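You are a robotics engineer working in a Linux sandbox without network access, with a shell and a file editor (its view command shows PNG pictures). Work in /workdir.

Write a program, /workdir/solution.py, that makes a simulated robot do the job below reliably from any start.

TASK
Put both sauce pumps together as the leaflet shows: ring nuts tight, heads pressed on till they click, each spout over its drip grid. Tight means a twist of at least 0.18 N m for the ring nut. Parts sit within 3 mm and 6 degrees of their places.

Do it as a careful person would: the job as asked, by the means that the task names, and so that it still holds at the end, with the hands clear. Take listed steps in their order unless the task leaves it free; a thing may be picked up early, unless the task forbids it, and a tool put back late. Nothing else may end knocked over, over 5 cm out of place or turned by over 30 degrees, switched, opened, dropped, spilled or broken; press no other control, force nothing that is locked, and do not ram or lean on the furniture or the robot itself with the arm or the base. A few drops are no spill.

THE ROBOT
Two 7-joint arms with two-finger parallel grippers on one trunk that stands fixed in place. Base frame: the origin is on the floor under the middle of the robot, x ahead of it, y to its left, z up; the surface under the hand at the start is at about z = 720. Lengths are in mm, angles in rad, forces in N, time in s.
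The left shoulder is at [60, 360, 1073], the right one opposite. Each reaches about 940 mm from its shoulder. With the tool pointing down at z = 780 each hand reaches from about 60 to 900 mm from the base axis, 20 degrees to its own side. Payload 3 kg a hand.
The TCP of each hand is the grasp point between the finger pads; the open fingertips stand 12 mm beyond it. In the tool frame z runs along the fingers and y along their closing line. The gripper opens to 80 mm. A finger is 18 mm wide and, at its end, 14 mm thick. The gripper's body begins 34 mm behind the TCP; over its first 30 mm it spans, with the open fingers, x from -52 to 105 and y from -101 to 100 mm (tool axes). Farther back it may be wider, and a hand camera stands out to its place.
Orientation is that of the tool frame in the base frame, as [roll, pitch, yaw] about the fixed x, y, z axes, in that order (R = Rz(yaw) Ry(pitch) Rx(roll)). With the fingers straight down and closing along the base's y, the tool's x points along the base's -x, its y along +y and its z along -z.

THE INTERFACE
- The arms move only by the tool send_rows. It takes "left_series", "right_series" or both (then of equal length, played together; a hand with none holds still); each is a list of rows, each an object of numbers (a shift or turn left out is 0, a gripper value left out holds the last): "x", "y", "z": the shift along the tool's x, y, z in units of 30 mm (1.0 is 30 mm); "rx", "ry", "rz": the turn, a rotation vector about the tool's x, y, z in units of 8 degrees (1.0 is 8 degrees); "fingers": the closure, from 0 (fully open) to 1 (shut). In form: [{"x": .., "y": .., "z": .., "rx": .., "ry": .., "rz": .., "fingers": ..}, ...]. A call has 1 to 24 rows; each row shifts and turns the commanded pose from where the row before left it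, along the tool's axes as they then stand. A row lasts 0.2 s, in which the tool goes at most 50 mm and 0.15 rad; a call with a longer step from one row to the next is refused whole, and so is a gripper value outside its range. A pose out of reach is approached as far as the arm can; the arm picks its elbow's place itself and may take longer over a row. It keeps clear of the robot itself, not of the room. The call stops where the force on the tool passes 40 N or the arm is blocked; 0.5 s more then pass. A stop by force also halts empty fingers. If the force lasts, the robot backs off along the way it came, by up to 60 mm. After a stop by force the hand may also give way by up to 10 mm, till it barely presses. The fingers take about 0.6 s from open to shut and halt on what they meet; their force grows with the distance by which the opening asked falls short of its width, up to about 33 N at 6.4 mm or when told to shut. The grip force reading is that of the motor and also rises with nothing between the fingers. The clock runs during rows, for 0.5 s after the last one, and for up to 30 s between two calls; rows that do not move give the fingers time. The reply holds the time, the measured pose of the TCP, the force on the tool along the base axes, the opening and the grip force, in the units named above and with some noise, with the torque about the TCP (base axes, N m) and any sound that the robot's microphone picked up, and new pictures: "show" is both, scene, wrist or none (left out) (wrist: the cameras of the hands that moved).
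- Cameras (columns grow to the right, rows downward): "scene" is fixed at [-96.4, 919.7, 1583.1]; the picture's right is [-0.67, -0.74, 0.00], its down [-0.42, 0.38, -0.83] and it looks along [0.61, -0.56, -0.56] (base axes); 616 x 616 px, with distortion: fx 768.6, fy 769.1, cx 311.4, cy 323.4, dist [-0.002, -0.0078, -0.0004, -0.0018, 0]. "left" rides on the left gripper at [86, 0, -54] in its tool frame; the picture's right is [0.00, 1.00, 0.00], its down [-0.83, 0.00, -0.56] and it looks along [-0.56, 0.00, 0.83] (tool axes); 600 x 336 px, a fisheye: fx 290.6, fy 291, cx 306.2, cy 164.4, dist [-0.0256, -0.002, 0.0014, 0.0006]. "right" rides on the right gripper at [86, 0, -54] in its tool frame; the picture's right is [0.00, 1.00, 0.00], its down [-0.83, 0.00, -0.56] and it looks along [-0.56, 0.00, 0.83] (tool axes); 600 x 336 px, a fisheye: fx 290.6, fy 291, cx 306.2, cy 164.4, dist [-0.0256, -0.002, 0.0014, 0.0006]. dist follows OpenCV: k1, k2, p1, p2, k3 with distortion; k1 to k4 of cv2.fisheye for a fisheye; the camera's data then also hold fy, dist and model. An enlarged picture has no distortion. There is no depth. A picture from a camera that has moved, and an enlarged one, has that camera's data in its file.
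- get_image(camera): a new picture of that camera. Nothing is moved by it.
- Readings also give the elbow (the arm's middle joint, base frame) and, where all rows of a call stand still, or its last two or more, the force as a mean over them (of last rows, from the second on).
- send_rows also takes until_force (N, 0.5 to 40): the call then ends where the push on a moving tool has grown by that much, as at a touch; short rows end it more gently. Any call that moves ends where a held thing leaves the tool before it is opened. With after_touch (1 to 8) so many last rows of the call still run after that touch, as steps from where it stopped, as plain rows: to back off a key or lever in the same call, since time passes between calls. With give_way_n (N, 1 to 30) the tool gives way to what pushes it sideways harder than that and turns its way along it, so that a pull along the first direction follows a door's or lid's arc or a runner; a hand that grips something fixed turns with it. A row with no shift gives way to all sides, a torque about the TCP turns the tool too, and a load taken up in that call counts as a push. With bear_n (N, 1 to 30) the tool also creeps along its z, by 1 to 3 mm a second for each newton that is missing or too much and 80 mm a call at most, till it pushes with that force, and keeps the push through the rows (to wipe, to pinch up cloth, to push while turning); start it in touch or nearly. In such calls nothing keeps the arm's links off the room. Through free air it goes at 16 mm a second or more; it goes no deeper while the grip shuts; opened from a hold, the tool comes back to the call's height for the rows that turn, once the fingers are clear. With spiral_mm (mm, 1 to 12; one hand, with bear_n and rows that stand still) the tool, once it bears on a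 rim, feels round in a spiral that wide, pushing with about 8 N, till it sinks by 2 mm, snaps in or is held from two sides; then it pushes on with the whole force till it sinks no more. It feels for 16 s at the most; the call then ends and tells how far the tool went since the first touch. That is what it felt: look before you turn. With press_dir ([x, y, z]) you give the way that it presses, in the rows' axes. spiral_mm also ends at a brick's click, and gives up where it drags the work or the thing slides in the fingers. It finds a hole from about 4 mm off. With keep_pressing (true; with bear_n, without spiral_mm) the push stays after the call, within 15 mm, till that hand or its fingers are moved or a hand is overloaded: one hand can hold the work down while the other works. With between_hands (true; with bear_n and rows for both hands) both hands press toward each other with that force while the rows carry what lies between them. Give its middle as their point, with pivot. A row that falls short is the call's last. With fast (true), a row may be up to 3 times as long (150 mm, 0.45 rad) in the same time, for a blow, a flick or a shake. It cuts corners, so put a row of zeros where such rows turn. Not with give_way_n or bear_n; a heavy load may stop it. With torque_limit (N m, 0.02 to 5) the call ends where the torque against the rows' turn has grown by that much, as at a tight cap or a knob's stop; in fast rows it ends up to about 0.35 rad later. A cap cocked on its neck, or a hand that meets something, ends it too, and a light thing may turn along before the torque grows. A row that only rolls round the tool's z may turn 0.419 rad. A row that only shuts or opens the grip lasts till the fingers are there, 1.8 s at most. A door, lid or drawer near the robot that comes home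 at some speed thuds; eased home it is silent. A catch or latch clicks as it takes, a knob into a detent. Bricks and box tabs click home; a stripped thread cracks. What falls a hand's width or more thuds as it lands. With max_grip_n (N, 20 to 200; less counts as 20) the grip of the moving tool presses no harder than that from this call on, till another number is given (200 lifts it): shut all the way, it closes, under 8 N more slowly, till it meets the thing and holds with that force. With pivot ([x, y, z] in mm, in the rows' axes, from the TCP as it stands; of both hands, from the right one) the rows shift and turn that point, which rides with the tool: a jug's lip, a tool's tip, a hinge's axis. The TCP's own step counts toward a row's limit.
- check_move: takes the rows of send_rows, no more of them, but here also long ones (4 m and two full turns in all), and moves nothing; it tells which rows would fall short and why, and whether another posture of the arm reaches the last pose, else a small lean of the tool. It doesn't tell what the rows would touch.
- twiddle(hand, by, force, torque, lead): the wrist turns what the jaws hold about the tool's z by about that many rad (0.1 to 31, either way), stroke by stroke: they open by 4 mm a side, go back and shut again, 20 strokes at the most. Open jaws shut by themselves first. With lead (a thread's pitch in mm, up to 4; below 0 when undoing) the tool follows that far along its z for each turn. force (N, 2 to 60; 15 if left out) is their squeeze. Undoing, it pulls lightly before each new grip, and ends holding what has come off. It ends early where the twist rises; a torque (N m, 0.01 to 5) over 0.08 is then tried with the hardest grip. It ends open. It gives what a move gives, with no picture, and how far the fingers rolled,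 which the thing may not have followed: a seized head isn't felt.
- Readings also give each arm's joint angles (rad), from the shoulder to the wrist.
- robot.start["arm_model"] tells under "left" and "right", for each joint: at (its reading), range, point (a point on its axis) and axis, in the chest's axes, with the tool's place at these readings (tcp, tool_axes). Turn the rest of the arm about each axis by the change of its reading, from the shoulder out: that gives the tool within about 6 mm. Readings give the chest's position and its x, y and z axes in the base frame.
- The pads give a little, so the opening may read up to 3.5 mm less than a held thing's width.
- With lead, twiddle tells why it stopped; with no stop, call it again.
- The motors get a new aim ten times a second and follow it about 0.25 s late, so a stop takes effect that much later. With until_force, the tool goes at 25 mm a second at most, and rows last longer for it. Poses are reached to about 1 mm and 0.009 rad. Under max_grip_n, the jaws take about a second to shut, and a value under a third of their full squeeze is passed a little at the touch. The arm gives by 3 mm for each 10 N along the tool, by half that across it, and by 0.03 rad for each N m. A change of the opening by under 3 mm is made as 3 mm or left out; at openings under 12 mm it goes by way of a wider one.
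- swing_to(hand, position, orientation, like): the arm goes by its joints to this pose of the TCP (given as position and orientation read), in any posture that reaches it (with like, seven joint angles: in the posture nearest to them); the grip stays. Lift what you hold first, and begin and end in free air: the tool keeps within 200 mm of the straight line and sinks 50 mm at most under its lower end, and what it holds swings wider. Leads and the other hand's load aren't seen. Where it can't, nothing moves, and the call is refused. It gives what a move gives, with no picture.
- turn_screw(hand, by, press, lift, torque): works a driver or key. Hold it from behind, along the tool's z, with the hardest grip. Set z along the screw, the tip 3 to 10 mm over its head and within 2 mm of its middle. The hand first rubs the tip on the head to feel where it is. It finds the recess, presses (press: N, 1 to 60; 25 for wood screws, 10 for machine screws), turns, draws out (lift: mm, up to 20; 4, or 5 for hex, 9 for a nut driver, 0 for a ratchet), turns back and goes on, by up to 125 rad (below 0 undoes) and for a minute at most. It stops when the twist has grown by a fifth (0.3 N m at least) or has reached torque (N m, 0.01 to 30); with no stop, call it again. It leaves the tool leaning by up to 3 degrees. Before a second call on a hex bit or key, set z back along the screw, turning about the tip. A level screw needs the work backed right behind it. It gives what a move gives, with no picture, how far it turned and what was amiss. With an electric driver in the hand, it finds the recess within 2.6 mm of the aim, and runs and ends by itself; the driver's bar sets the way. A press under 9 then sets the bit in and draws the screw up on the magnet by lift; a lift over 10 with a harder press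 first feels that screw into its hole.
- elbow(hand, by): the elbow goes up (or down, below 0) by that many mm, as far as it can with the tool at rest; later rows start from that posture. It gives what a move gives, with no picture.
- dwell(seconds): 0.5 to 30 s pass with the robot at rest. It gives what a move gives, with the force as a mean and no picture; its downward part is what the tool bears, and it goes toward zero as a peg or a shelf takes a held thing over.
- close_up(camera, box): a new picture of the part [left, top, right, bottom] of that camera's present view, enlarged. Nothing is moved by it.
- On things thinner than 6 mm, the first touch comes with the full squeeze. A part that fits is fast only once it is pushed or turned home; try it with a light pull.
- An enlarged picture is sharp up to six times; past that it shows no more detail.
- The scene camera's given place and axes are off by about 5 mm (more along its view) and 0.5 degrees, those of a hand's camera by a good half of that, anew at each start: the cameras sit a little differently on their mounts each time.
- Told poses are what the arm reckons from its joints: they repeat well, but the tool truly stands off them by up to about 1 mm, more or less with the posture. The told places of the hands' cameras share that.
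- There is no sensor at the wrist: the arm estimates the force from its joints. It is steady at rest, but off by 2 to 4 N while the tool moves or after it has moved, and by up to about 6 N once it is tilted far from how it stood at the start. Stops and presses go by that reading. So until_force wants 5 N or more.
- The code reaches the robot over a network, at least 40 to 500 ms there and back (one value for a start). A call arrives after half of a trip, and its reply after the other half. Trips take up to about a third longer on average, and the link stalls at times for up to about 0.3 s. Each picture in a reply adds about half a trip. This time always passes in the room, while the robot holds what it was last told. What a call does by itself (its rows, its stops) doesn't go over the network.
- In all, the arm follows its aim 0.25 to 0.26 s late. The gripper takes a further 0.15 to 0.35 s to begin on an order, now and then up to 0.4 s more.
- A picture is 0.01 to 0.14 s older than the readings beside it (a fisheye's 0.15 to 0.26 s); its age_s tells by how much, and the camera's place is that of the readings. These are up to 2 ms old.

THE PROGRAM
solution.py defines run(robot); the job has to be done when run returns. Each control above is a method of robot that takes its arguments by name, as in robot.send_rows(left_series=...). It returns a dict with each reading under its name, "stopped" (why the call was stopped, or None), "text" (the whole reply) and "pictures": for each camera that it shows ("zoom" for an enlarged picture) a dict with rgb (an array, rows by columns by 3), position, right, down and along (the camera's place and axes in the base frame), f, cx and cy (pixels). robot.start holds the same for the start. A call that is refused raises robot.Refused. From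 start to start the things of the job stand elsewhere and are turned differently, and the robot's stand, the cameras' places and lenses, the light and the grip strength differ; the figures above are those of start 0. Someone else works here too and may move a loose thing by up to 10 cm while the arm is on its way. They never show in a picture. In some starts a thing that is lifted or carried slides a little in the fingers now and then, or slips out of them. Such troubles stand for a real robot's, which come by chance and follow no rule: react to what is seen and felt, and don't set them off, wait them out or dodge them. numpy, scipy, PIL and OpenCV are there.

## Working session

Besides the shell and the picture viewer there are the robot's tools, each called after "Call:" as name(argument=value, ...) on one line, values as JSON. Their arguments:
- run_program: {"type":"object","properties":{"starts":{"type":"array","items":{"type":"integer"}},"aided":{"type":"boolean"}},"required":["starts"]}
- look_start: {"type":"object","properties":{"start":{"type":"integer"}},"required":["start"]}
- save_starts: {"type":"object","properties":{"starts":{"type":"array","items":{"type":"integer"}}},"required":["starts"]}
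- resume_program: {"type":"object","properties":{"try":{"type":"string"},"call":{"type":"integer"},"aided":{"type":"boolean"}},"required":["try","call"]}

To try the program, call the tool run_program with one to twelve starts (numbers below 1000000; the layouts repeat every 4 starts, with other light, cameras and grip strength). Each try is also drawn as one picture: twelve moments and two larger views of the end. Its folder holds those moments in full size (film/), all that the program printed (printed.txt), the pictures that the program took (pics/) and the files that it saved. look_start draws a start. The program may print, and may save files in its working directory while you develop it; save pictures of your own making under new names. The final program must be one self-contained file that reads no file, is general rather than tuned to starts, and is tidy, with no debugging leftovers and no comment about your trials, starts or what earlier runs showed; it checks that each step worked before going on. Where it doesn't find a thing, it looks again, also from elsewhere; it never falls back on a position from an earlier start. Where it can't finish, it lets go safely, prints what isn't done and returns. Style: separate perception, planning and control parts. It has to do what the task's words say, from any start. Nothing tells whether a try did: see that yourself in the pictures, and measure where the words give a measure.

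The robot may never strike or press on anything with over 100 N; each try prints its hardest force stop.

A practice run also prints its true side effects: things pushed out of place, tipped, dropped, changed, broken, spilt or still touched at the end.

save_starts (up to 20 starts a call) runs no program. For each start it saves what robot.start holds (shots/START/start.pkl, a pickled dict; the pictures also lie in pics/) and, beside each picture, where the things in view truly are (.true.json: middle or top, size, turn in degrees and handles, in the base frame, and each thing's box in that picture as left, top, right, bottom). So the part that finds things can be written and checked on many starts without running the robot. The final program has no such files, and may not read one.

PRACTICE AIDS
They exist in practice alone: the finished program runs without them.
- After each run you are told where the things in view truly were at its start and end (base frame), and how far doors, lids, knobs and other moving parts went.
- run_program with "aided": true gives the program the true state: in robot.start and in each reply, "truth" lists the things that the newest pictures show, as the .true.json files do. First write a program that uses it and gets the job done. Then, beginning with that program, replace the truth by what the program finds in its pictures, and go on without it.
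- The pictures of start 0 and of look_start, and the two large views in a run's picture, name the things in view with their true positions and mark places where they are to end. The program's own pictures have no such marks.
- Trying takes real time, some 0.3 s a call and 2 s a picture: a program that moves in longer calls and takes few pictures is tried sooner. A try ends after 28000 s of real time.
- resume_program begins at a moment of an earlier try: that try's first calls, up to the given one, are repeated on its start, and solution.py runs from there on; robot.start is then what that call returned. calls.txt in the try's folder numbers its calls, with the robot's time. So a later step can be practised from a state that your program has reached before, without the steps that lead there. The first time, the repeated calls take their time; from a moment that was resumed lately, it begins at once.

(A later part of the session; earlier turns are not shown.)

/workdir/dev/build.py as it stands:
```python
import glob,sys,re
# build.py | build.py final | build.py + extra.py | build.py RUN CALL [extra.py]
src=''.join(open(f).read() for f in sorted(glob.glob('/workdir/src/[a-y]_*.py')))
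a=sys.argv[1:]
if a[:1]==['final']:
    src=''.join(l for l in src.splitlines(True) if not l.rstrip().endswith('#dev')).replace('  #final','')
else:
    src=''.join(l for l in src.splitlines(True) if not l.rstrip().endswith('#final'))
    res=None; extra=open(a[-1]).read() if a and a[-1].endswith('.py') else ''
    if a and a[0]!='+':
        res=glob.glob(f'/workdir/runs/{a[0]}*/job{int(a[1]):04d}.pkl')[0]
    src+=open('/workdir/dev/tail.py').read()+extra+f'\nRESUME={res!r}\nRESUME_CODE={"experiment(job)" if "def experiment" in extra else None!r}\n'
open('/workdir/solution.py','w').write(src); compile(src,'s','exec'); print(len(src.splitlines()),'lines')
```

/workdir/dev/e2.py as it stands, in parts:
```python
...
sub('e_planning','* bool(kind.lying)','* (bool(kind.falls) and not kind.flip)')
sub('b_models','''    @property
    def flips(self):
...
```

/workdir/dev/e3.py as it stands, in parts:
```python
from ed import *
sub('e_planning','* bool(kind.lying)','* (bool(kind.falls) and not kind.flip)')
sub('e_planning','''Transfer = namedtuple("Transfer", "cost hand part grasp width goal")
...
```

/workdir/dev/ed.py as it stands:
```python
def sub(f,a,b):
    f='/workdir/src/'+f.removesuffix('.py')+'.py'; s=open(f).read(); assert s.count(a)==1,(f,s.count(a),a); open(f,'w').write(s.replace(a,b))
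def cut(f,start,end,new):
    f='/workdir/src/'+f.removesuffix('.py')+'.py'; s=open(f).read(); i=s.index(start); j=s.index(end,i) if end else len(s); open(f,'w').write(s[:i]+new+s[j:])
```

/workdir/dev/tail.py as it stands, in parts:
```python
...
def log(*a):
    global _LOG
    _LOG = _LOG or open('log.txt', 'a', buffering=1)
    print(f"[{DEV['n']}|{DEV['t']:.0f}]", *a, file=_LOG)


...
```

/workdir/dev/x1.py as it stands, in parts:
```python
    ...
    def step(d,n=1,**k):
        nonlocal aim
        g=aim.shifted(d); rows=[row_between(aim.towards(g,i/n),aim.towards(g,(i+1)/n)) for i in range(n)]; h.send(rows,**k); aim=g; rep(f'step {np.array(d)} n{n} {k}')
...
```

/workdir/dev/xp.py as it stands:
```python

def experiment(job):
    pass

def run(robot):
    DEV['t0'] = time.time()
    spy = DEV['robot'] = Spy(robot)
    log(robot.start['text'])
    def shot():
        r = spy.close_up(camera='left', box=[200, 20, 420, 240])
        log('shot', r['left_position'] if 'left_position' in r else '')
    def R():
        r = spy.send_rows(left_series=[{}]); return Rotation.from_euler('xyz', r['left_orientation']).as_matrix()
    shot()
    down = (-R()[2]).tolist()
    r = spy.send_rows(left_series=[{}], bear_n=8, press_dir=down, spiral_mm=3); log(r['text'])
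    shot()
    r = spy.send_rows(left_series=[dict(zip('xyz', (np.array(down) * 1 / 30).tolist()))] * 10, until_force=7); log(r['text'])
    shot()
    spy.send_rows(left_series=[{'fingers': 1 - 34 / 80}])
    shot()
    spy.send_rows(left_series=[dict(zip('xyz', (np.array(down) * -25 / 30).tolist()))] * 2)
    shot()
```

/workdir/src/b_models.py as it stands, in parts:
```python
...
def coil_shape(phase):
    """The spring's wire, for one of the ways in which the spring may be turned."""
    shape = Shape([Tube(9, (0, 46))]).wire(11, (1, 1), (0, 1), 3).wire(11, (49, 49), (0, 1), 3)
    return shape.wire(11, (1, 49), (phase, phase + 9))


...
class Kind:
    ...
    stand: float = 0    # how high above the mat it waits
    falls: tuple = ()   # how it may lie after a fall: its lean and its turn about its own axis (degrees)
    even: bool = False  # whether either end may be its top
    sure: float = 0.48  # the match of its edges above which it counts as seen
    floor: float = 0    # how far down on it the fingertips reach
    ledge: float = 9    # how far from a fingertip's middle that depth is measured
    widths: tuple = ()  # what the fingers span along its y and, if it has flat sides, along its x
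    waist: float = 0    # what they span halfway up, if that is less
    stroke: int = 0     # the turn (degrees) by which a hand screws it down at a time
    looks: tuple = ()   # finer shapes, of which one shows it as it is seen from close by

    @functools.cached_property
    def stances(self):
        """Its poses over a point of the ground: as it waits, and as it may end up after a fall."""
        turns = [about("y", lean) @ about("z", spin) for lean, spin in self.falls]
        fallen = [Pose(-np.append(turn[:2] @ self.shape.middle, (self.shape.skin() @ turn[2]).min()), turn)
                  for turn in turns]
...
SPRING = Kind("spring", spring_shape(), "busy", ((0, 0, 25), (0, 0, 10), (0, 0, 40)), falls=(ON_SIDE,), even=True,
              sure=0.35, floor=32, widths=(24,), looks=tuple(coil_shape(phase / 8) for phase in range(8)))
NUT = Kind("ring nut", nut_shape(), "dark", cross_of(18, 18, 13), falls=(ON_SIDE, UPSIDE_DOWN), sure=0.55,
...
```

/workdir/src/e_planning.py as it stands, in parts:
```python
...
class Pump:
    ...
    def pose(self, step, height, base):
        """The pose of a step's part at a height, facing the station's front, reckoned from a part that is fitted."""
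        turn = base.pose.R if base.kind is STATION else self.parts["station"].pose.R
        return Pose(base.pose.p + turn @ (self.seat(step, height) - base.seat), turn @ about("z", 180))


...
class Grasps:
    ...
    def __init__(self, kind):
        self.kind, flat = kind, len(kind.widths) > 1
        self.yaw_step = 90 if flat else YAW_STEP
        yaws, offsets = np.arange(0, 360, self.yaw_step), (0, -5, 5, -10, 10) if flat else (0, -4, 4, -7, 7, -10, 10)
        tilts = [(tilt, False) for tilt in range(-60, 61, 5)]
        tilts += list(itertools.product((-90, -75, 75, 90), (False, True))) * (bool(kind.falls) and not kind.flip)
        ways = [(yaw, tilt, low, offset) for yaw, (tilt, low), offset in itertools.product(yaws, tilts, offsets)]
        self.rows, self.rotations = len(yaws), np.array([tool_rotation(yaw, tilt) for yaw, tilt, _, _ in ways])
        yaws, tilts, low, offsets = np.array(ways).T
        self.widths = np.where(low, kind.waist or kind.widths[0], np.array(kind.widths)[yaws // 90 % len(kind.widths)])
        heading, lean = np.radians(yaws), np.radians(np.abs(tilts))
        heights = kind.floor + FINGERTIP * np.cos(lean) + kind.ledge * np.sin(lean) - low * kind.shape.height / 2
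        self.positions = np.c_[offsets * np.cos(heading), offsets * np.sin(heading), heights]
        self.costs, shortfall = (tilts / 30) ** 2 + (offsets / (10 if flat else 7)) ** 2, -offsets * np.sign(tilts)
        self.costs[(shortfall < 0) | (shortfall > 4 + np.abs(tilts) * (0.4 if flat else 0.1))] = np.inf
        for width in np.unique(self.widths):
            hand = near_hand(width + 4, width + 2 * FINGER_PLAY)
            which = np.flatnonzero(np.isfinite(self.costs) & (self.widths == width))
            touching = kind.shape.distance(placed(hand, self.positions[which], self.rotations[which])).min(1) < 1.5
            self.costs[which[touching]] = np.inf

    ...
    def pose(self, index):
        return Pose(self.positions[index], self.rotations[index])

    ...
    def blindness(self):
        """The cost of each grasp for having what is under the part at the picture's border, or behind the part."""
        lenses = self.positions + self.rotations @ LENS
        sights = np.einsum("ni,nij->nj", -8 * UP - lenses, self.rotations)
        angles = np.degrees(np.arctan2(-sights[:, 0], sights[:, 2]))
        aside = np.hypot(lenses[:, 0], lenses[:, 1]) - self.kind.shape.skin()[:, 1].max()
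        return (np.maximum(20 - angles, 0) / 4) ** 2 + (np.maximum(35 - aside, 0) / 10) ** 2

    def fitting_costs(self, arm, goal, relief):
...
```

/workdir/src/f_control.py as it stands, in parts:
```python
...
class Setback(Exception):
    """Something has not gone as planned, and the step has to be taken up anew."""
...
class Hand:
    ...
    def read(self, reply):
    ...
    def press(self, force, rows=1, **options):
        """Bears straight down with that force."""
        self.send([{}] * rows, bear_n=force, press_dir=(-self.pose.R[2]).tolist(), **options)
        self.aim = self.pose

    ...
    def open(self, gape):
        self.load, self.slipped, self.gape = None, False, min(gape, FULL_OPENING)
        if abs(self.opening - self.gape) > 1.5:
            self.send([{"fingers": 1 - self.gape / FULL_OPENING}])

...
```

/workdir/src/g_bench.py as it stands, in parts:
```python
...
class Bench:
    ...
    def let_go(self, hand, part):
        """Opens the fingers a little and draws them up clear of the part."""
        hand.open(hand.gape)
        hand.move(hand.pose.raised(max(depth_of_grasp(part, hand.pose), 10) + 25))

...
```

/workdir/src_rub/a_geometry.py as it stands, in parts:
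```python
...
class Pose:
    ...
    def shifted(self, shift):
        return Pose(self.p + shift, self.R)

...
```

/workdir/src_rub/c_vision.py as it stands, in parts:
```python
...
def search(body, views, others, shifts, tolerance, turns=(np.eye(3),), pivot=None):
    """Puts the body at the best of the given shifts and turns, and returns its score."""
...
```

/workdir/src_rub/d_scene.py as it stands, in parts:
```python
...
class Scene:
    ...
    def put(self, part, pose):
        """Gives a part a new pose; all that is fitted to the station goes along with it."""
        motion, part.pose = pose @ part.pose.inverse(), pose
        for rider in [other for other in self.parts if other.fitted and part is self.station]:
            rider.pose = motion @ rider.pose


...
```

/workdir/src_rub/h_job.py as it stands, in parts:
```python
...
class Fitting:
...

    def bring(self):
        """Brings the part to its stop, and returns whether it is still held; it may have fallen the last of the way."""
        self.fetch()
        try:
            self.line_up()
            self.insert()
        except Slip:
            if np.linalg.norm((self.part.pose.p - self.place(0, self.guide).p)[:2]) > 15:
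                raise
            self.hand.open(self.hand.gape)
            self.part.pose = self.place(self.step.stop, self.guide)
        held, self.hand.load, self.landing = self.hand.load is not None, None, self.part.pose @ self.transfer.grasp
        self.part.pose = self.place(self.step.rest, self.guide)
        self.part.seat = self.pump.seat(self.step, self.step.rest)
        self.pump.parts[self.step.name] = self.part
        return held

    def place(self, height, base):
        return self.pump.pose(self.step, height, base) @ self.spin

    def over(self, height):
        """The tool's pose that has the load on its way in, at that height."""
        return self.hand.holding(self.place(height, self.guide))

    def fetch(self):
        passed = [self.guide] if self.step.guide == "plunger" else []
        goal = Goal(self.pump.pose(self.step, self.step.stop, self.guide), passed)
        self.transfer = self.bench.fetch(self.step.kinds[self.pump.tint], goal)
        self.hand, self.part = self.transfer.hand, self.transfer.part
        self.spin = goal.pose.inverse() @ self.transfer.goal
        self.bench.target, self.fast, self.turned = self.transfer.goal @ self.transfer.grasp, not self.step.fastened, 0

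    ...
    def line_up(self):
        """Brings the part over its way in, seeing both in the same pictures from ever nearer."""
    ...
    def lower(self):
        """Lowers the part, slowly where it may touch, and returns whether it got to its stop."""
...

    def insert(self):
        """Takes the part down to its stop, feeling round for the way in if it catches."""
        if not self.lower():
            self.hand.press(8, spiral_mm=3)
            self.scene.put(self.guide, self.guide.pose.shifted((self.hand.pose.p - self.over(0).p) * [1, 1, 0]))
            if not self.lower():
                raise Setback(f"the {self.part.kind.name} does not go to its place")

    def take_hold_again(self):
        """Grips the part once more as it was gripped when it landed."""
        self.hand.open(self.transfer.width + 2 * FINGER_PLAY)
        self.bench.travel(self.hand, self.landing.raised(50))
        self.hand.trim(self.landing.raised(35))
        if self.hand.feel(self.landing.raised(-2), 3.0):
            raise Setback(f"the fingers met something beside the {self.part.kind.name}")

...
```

View /workdir/dev/m.png

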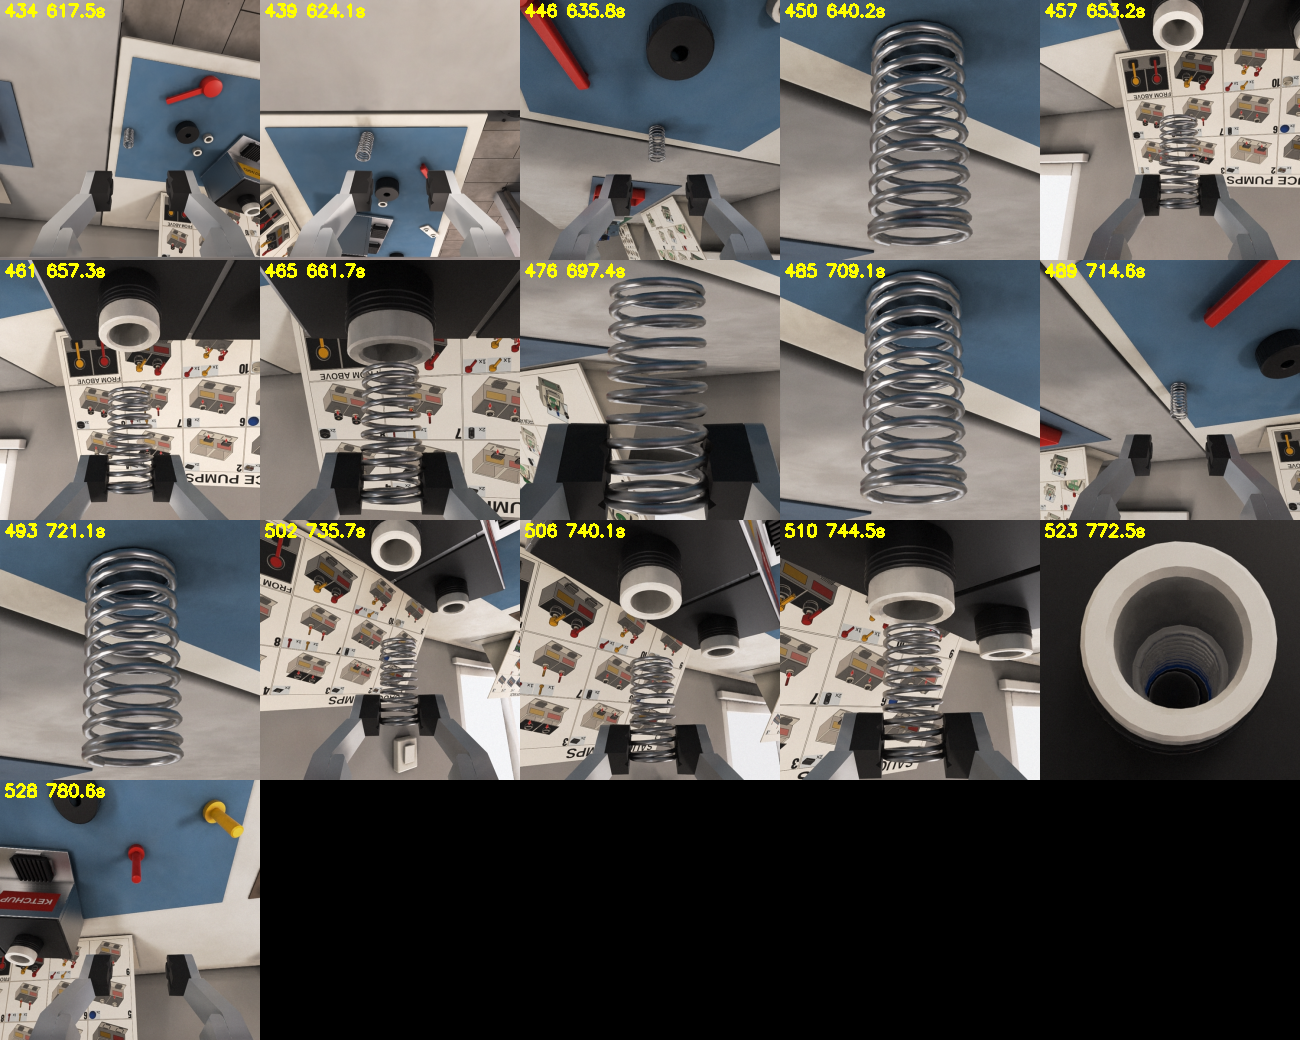

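```bash
cd /workdir/dev; cat > tiltstat.py <<'E'
import glob,re,collections
S=collections.defaultdict(lambda:[0,0]); rows=[]
for f in sorted(glob.glob('/workdir/runs/0[2-4]*/log.txt')):
    last=None
    for l in open(f):
        m=re.search(r'route (.*?) (?:carry )?(left|right) cost ([\d.]+) tilt (-?\d+)',l)
        if m: last=(m[1].split()[-1],int(m[4]))
        m=re.search(r'lowered (.*?) (True|False) short (-?[\d.]+)',l)
        if m and last:
            k=(last[0],last[1]); S[k][0]+=1; S[k][1]+=float(m[3])>3.5; last=None
for name in sorted({k[0] for k in S}):
    print(name,' '.join(f'{t}:{S[name,t][1]}/{S[name,t][0]}' for n,t in sorted(S) if n==name))
E
python3 tiltstat.py; sed -n 1,234p ../src/c_vision.py
```

```text
ball -15:0/1 5:0/23 10:0/29 15:0/36
barrel 5:0/19 10:0/14 15:0/34 20:0/24
collar -15:0/2 -10:0/1 -5:0/1 5:0/8 10:0/7 15:1/29 20:2/22 25:2/9 45:1/2 50:1/1
grid -20:0/3 -15:0/19 25:2/56 30:0/26
head -20:0/10 -10:0/5 -5:0/1 5:0/10 10:0/21 15:1/34 20:0/1
lid 5:0/1 10:0/13 15:3/39 20:2/34 25:1/3 35:0/10
nut 0:0/6 5:0/17 10:0/53 15:0/2 20:0/2 25:0/2
plunger 5:0/9 10:1/24 15:2/40 20:0/4 60:0/6
spring 5:0/2 10:1/6 15:2/38 20:1/2 25:0/10 35:5/12 40:3/8 45:0/3 50:1/4 55:0/1


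# ======================================================================================
# PERCEPTION 1: pictures, and fitting shapes to their edges
# ======================================================================================


class Body:
    """Something with a shape and a pose."""

    def __init__(self, shape, pose):
        self.shape, self.pose = shape, pose

    @property
    def middle(self):
        return self.pose.apply(self.shape.middle)


def sample(image, pixels):
    """The image's values at an array of (column, row) places, interpolated."""
    flat = pixels.reshape(-1, 2).astype(np.float32)
    padded = np.zeros((-(-max(len(flat), 1) // 1024) * 1024, 2), np.float32)
    padded[:len(flat)] = flat
    values = cv2.remap(image, padded.reshape(-1, 1024, 2), None, cv2.INTER_LINEAR, borderMode=cv2.BORDER_REPLICATE)
    return values.reshape(len(padded), -1)[:len(flat)].reshape(pixels.shape[:-1] + image.shape[2:])


def camera_pose(picture):
    axes = np.array([picture["right"], picture["down"], picture["along"]], float).T
    return Pose(picture["position"], Rotation.from_matrix(axes).as_matrix())


class View:
    """A hand camera's enlarged picture and how points of the room fall in it.

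    tool and opening are the hand's at that time; mount is the camera's offset from its usual place,
    in the tool's frame, shared by all views of that camera; screens are what the hand had before the camera."""

    def __init__(self, picture, tool, opening, mount):
        self.rgb = np.asarray(picture["rgb"])
        self.lens = Pose(LENS, tool.R.T @ camera_pose(picture).R)
        self.tool, self.mount, self.screens = tool, mount, [Body(finger_shape(round(opening)), tool)]
        self.focal, self.centre = picture["f"], np.array([picture["cx"], picture["cy"]], float)
        self.size = np.array(self.rgb.shape[1::-1])
        self.tone = cv2.GaussianBlur(np.sqrt(self.rgb.astype(np.float32) / 255 + 0.01), (0, 0), 0.9)
        dx, dy = (cv2.Sobel(self.tone, cv2.CV_32F, *order, scale=0.125) for order in ((1, 0), (0, 1)))
        self.slant = cv2.GaussianBlur(np.dstack([(dx * dx - dy * dy).mean(2), 2 * (dx * dy).mean(2)]), (0, 0), 0.8)
        self.faint = max(3 * math.sqrt(np.percentile(np.linalg.norm(self.slant, axis=2), 35)), 0.003)
        self._fields, self._tints = {}, None

    @property
    def camera(self):
        return self.tool @ self.mount @ self.lens

    def project(self, points):
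        local = self.camera.local(points)
        return self.centre + self.focal * local[..., :2] / np.maximum(local[..., 2:], 1.0)

    def inside(self, pixels, margin=3):
        columns, rows, (right, bottom) = pixels[..., 0], pixels[..., 1], self.size - margin
        return (columns >= margin) & (rows >= margin) & (columns < right) & (rows < bottom)

    def scale(self, point):
        """Pixels to the millimetre at a point."""
        return self.focal / np.linalg.norm(point - self.camera.p)

    def sees(self, points, bodies):
        """Which of the points lie in the picture and behind none of the bodies."""
        eye = self.camera.p
        seen = self.inside(self.project(points))
        for body in list(bodies) + self.screens:
            if seen.any():
                seen[seen] = ~body.shape.blocks(body.pose.local(points[seen]), body.pose.local(eye))
        return seen

    def edges(self, body, others, spacing):
        """The body's visible edge points, with their tangents and weights."""
        points, tangents, weights = body.shape.edges(body.pose.local(self.camera.p), spacing)
        points, tangents = body.pose.apply(points), tangents @ body.pose.R.T
        seen = self.sees(points, [body] + [other for other in others if other is not body])
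        return points[seen], tangents[seen], weights[seen]

    def exposure(self, body, others):
        """The share of the body's edges on the camera's side that show in the picture."""
        eye = body.pose.local(self.camera.p)
        points = body.shape.edges(eye, 3.0)[0]
        facing = body.pose.apply(points[~body.shape.blocks(points, eye)])
        return self.sees(facing, [other for other in others if other is not body]).mean()

    def normals(self, points, tangents):
        along = unit(self.project(points + 0.1 * tangents) - self.project(points))
        return np.stack([-along[..., 1], along[..., 0]], -1)

    def tint(self, name):
        """A map of the pixels that show the named colour."""
        if self._tints is None:
            red, green, blue = cv2.GaussianBlur(self.rgb, (0, 0), 1.0).astype(np.float32).transpose(2, 0, 1) + 8
            light = (red + green + blue) / 3
            mat = (blue > 1.25 * red) & (green > 1.12 * red) & (blue < 1.45 * green) & (light > 45)
            level = np.median(light[mat]) if mat.mean() > 0.03 else 0.6 * np.percentile(light, 90)
            grey = (blue < 1.25 * red) & (red < 1.35 * blue)
            sharp = (np.linalg.norm(self.slant, axis=2) > 0.012 ** 2).astype(np.float32)
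            tints = {"mat": mat, "dark": (grey | (light < 40)) & (light < level), "not mat": ~mat,
                     "light": light > 1.25 * level, "blue": (blue > 1.45 * green) & (blue > 1.6 * red),
                     "red": (red > 1.7 * green) & (red > 1.6 * blue) & (green < 1.35 * blue),
                     "yellow": (green > 1.5 * blue) & (green > 0.6 * red) & (red > green),
                     "busy": cv2.GaussianBlur(sharp, (0, 0), 3) > 0.45}
            tints["sauce"] = tints["red"] | tints["yellow"]
            tints["gaudy"] = (green > 1.25 * np.maximum(red, blue)) | (red > 2.2 * blue)
            self._tints = {key: mask.astype(np.uint8) for key, mask in tints.items()}
        return self._tints[name]

    def field(self, blur):
        """The direction of the edges at each pixel, as a doubled angle; faint edges give short vectors."""
        blur = max(round(blur * 2) / 2, 0.5)
        if blur not in self._fields:
            field = self.slant / (np.linalg.norm(self.slant, axis=2, keepdims=True) + self.faint ** 2)
            self._fields[blur] = cv2.GaussianBlur(field, (0, 0), blur) * math.sqrt(1 + (blur / 2.5) ** 2)
        return self._fields[blur]

    def agreement(self, points, tangents, shifts, blur):
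        """For each shift of the edge points, how well each lies on an edge of its own direction."""
        normals = self.normals(points, tangents)
        doubled = np.c_[normals[:, 0] ** 2 - normals[:, 1] ** 2, 2 * normals[:, 0] * normals[:, 1]]
        pixels = self.project(points + shifts[:, None])
        return np.einsum("sij,ij->si", sample(self.field(blur), pixels), doubled) * self.inside(pixels)

    def nearest_edges(self, pixels, normals, reach):
        """Along each normal, the offset of the likeliest edge within reach, and its strength (0 to 1)."""
        steps = np.arange(-math.ceil(reach) - 2, math.ceil(reach) + 2.1, 0.5)
        line = pixels[:, None] + steps[:, None] * normals[:, None]
        sideways = (normals[:, ::-1] * [1.5, -1.5])[:, None]
        tones = sum(sample(self.tone, line + k * sideways) for k in (-1, 0, 1)) / 3
        slope = np.sqrt(((tones[:, 2:] - tones[:, :-2]) ** 2).mean(-1))
        before, here, after, steps = slope[:, :-2], slope[:, 1:-1], slope[:, 2:], steps[2:-2]
        strength = here ** 2 / (here ** 2 + self.faint ** 2) * ((here >= before) & (here > after))
        best = np.argmax(strength * here ** 0.25 * np.exp(-(steps / reach) ** 2), axis=1)
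        pick = np.arange(len(pixels)), best
        curve = np.minimum(before[pick] - 2 * here[pick] + after[pick], -1e-9)
        return steps[best] + 0.25 * np.clip((before[pick] - after[pick]) / curve, -2, 2), strength[pick]

    def misfit(self, body, others, reach):
        """The body's edge points, how far (mm) and which way each lies from the picture's edge, and how surely."""
        points, tangents, weights = self.edges(body, others, max(4 / self.scale(body.middle), 0.6))
        if len(points) < 8:
            return np.zeros((0, 3)), np.zeros(0), np.zeros((0, 3)), np.zeros(0)
        pixels, normals = self.project(points), self.normals(points, tangents)
        slopes = np.stack([((self.project(points + 0.1 * e) - pixels) * normals).sum(1) for e in np.eye(3)], 1) / 0.1
        scale = np.linalg.norm(slopes, axis=1)
        reach_px = max(reach * np.median(scale), 1.5)
        offsets, strength = self.nearest_edges(pixels, normals, reach_px)
        trust = strength / (1 + (offsets / (0.4 * reach_px)) ** 2)
        return points, offsets / scale, slopes / scale[:, None], 0.2 * weights * trust / (0.1 ** 2 + (0.5 / scale) ** 2)


def tint_share(views, name, points, bodies=None):
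    """For each point, the share of the views of it that show the named colour there (-1 if there is none)."""
    votes, count = np.zeros(len(points)), np.zeros(len(points))
    for view in views:
        pixels = view.project(points)
        seen = view.inside(pixels) if bodies is None else view.sees(points, bodies)
        votes += sample(view.tint(name), pixels) * seen
        count += seen
    return np.where(count > 0, votes / np.maximum(count, 1), -1)


def leverage(points, directions, origin):
    """How a small shift and turn about origin move the points along the directions."""
    return np.c_[directions, np.cross(points - origin, directions)]


def nudged(pose, step, origin=None):
    return pose.turned(rotation(step[3:]), pose.p if origin is None else origin).shifted(step[:3])


def offset_from(anchor, pose):
    return np.r_[pose.p - anchor.p, rotation_vector(pose.R @ anchor.R.T)]


def stiffness(shifts, turns, axes=np.eye(3)):
    """The prior of a pose that may be off by these shifts (mm) and turns (degrees) in the given axes."""
    frame = np.kron(np.eye(2), axes)
    return frame @ np.diag(1 / np.r_[shifts, np.radians(turns)] ** 2) @ frame.T


def refine(body, views, others, prior, anchor=None, pivot=None, reaches=(1.2, 0.8, 0.5, 0.35, 0.3)):
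    """Moves the body onto the edges in the views; the prior holds its point at pivot near the anchor."""
    anchor = anchor or body.pose
    handle = Pose(np.zeros(3) if pivot is None else anchor.local(pivot))
    for reach in reaches:
        origin = (body.pose @ handle).p
        matrix, pull = prior.copy(), -prior @ offset_from(anchor @ handle, body.pose @ handle)
        for view in views:
            points, gaps, directions, precision = view.misfit(body, others, reach)
            rows = leverage(points, directions, origin)
            matrix += rows.T @ (rows * precision[:, None])
            pull += rows.T @ (gaps * precision)
        body.pose = nudged(body.pose, np.linalg.solve(matrix, pull), origin)


def lattice(*spans, step):
    """All shifts within the half spans along x, y and z."""
    ticks = [np.arange(-int(span / step), int(span / step) + 1) * step for span in spans]
    return np.stack(np.meshgrid(*ticks), -1).reshape(-1, 3)


def edge_scores(body, views, others, shifts, tolerance):
    """For each shift of the body, the mean agreement (up to 1) of its edges with the views."""
    total, weight = np.zeros(len(shifts)), 10.0
    for view in views:
        scale = view.scale(body.middle)
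        points, tangents, weights = view.edges(body, others, max(5 / scale, 1.5))
        if len(points) >= 8:
            keep = slice(None, None, len(points) // (160 if len(shifts) > 1 else 1000) + 1)
            total += view.agreement(points[keep], tangents[keep], shifts, 0.5 * tolerance * scale) @ weights[keep]
            weight += weights[keep].sum()
    return total / weight


def match(body, views, others):
    """How well the views bear out the body's pose."""
    return float(edge_scores(body, views, others, np.zeros((1, 3)), 0.3)[0])


def search(body, views, others, shifts, tolerance, turns=(np.eye(3),), pivot=None):
    """Puts the body at the best of the given shifts and turns, and returns its score."""
    pivot = body.pose.p if pivot is None else pivot
    trials = []
    for turn in turns:
        trial = Body(body.shape, body.pose.turned(turn, pivot))
        scores = edge_scores(trial, views, [other for other in others if other is not body], shifts, tolerance)
        trials.append((scores.max(), trial.pose.shifted(shifts[scores.argmax()])))
    score, body.pose = max(trials, key=lambda trial: trial[0])
    return float(score)
```

```bash
cd /workdir/dev; python3 - <<'E'
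from ed import *
sub('b_models','''    stroke: int = 0     # the turn''','''    steepest: int = 90  # the hand's tilt (degrees) up to which its camera tells well where the part's foot is
    stroke: int = 0     # the turn''')
sub('b_models','''              sure=0.35, floor=32, widths=(24,), looks=tuple(coil_shape(phase / 8) for phase in range(8)))''',
'''              sure=0.35, floor=32, widths=(24,), steepest=25, looks=tuple(coil_shape(phase / 8) for phase in range(8)))''')
sub('e_planning','''        yaws, tilts, low, offsets = np.array(ways).T
''','''        yaws, tilts, low, offsets = np.array(ways).T
        self.steep = tilts > kind.steepest
''')
sub('e_planning','''        """The cost of each grasp for having what is under the part at the picture's border, or behind the part."""''',
'''        """The cost of each grasp for seeing the part's way in at the picture's border, behind the part or edge-on."""''')
sub('e_planning','''(np.maximum(35 - aside, 0) / 10) ** 2
''','''(np.maximum(35 - aside, 0) / 10) ** 2 + 5 * self.steep
''')
cut('h_job','    def bring(self):','        self.part.pose = self.place(self.step.rest, self.guide)\n        self.part.seat','''    def bring(self):
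        """Brings the part to its stop, and returns whether it is still held; it may have fallen the last of the way."""
        self.fetch()
        try:
            self.line_up()
            held = self.insert()
        except Slip:
            if np.linalg.norm((self.part.pose.p - self.place(0, self.guide).p)[:2]) > 15:
                raise
            held = False
        if not held:
            self.bench.let_go(self.hand, self.part)
            self.part.pose = self.place(self.step.stop, self.guide)
        self.hand.load, self.landing = None, self.part.pose @ self.transfer.grasp
''')
cut('h_job','    def insert(self):','    def take_hold_again','''    def insert(self):
        """Takes the part down, feeling round for the way in if it catches, and returns whether it got to its stop.

        A part that binds well inside is not drawn out again, as it might take the guide with it."""
        if self.lower():
            return True
        self.hand.press(8, spiral_mm=3)
        self.scene.put(self.guide, self.guide.pose.shifted((self.hand.pose.p - self.over(0).p) * [1, 1, 0]))
        arrived = self.lower()
        if not arrived and self.hand.pose.p[2] > self.over(self.step.mouth - 10).p[2]:
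            raise Setback(f"the {self.part.kind.name} does not go to its place")
        return arrived

''')
E
sed -n 25,50p ../src/h_job.py; timeout 560 python3 t7.py 0 1 2 3 2>&1 | grep spring | cut -c1-200
```

```text
        self.bench.let_go(self.hand, self.part)
        self.check()

    def bring(self):
        """Brings the part to its stop, and returns whether it is still held; it may have fallen the last of the way."""
        self.fetch()
        try:
            self.line_up()
            held = self.insert()
        except Slip:
            if np.linalg.norm((self.part.pose.p - self.place(0, self.guide).p)[:2]) > 15:
                raise
            held = False
        if not held:
            self.bench.let_go(self.hand, self.part)
            self.part.pose = self.place(self.step.stop, self.guide)
        self.hand.load, self.landing = None, self.part.pose @ self.transfer.grasp
        self.part.pose = self.place(self.step.rest, self.guide)
        self.part.seat = self.pump.seat(self.step, self.step.rest)
        self.pump.parts[self.step.name] = self.part
        return held

    def place(self, height, base):
        return self.pump.pose(self.step, height, base) @ self.spin

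    def over(self, height):
1 spring r c0.7/5.6 tilt 5 off 0 yaw 10 40 slack 56 148 SPOT [600.  32.] 2.8s
1 spring l c1.0/1.0 tilt 10 off 0 yaw -30 -14 slack 197 57  0.5s
2 spring r c0.8/6.1 tilt 5 off 0 yaw 60 30 slack 70 126 SPOT [624.  36.] 6.5s
2 spring l c1.3/1.3 tilt 15 off 0 yaw -30 -14 slack 192 44  3.5s
2 spring r c0.6/5.9 tilt 5 off 0 yaw 20 30 slack 63 126 SPOT [624.  36.] 3.5s
2 spring l c1.2/1.2 tilt 15 off 0 yaw -30 -14 slack 192 48  0.5s
3 spring r c0.6/5.7 tilt -0 off 0 yaw 20 30 slack 82 131 SPOT [612.  16.] 7.0s
3 spring l c1.1/1.1 tilt 15 off 0 yaw -30 -6 slack 192 58  3.3s
3 spring r c0.7/5.9 tilt 5 off 0 yaw 20 30 slack 48 147 SPOT [612.  16.] 3.1s
3 spring l c1.2/1.2 tilt 15 off 0 yaw -30 -16 slack 192 46  0.5s
```

```bash
cd /workdir; python3 - <<'E'
s=open('dev/xp.py').read()
a=s.index("    r = spy.send_rows(left_series=[{}], bear_n"); b=s.index("    spy.send_rows(left_series=[{'fingers'")
open('dev/xp.py','w').write(s[:a]+s[b:])
E
python3 dev/build.py + dev/xp.py
```

```text
2628 lines
```

Call:
resume_program(try="043_start71", call=396)

```text
start 71: the program ran to its end; ended at 549 s after 6 calls; force stops 0; side effects: none; picture: runs/045_start71/film.png
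truly, at the start (base frame, mm): sauce station middle [816.0, 198.0, 769.0], turned -96.0 degrees; drip grid middle [641.0, 326.0, 730.0], turned -64.0 degrees; pump lid middle [881.0, 426.0, 738.0], turned -99.0 degrees; pump barrel middle [886.0, 535.0, 769.0], turned -103.0 degrees; valve ball middle [632.0, 204.0, 738.0], turned -110.0 degrees; spring middle [796.0, -148.0, 748.0], turned -65.0 degrees; plunger middle [734.0, 559.0, 762.0], turned -104.0 degrees; portion collar middle [740.0, -3.0, 729.0], turned -105.0 degrees; drip grid middle [611.0, 75.0, 730.0], turned -83.0 degrees; pump lid middle [871.0, -20.0, 738.0], turned -102.0 degrees; pump barrel middle [858.0, -142.0, 769.0], turned -61.0 degrees; valve ball middle [617.0, 163.0, 738.0], turned -110.0 degrees; spring middle [751.0, -177.0, 748.0], turned -85.0 degrees; plunger middle [802.0, 573.0, 762.0], turned -89.0 degrees; portion collar middle [673.0, 108.0, 729.0], turned -89.0 degrees; ring nut middle [764.0, 422.0, 736.0], turned -58.0 degrees
truly, at the end (base frame, mm): sauce station middle [816.0, 198.0, 769.0], turned -96.0 degrees; drip grid middle [752.0, 146.0, 738.0], turned -96.0 degrees; pump lid middle [850.0, 254.0, 823.0], turned 174.0 degrees; pump barrel middle [840.0, 138.0, 805.0], turned -115.0 degrees; spring middle [796.0, -148.0, 748.0], turned -65.0 degrees; plunger middle [734.0, 559.0, 762.0], turned -104.0 degrees; portion collar middle [740.0, -3.0, 729.0], turned -105.0 degrees; drip grid middle [764.0, 261.0, 738.0], turned -96.0 degrees; pump lid middle [839.0, 138.0, 823.0], turned -96.0 degrees; pump barrel middle [850.0, 255.0, 805.0], turned -22.0 degrees; spring middle [850.0, 254.0, 791.0], turned -53.0 degrees; plunger middle [802.0, 573.0, 762.0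], turned -89.0 degrees; portion collar middle [673.0, 108.0, 729.0], turned -89.0 degrees; ring nut middle [764.0, 422.0, 736.0], turned -58.0 degrees; pump head middle [591.0, -102.0, 736.0], turned -7.0 degrees; ring nut middle [668.0, -49.0, 736.0], turned -66.0 degrees
```

```bash
cd /workdir; cut -c1-300 runs/045_start71/log.txt | grep -v "^right_\|^chest\|elbow\|joint"; python3 - <<'E'
import cv2,glob,numpy as np
ims=[cv2.resize(cv2.imread(f),(380,380)) for f in sorted(glob.glob('/workdir/runs/045_start71/p0*.jpg'))]
cv2.imwrite('/workdir/dev/m.png',np.hstack(ims))
E
```

```text
[0|0] time: 544.8
left_position: [848.8, 255.0, 882.2]
left_orientation: [-3.138, 0.693, 3.044]
left_contact_force: [-3.0, 0.7, -3.6]
left_moment: [0.12, -0.62, 0.08]
left_grip_width: 23.2
left_grasp_force: 19.8
stopped in row 3 (left hand): the force on the tool changed by as much as was asked; the commanded pose now lies on the row's line, as far along as the tool got
[1|0] shot 
[3|547] send_ l 1 {'fingers': 0.57} [849.  255.2 882.3] F [-2.7  0.5 -3.5] M [ 0.12 -0.57  0.11] w 34.2   
[4|547] shot 
[5|548] send_ l 2  [848.3 255.7 931.9] F [-0.8  2.1 -4.2] M [ 0.05 -0.38 -0.09] w 34.2   
[6|548] shot 
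```

View /workdir/dev/m.png

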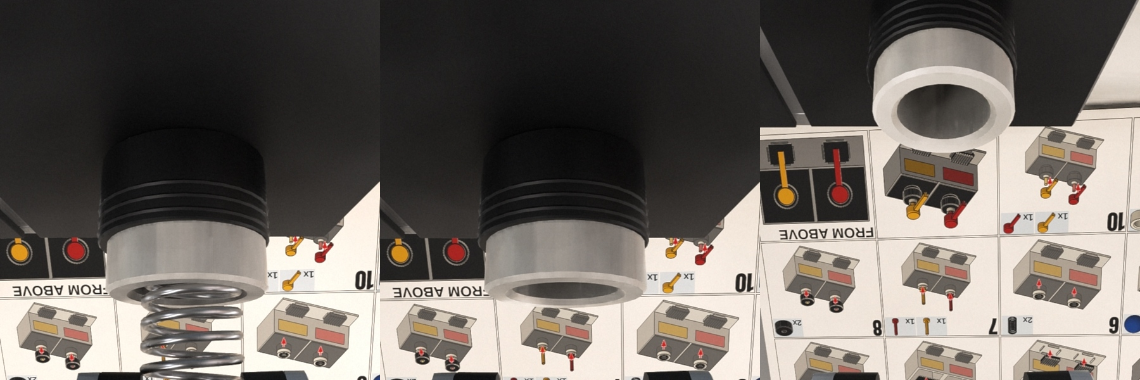

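```bash
cd /workdir; cat > dev/ends.py <<'E'
# ends.py RUN : the stations at the end of each try of a run
import sys,glob,cv2,numpy as np
ims=[]
for d in sorted(glob.glob(f'/workdir/runs/{sys.argv[1]}_*')):
    im=cv2.imread(sorted(glob.glob(d+'/film/*.png'))[-1]); h=cv2.cvtColor(im,cv2.COLOR_BGR2HSV).astype(int)
    y=(h[...,0]>18)&(h[...,0]<32)&(h[...,1]>150)&(h[...,2]>110); y=cv2.GaussianBlur(y.astype(np.float32),(0,0),25); y[500:]=0
    r,c=np.unravel_index(y.argmax(),y.shape); r=int(np.clip(r,100,516)); c=int(np.clip(c,100,516))
    t=cv2.resize(im[r-100:r+100,c-100:c+100],(330,330),interpolation=cv2.INTER_CUBIC); cv2.putText(t,d.split('_')[-1],(4,18),0,.6,(0,255,0),2); ims.append(t)
ims+=[ims[0]*0]*(-len(ims)%4)
cv2.imwrite('/workdir/dev/m.png',np.vstack([np.hstack(ims[i:i+4]) for i in range(0,len(ims),4)]))
E
python3 dev/ends.py 043; cp -r src src_v10; python3 dev/build.py final; awk 'length>120' solution.py
```

```text
2430 lines
```

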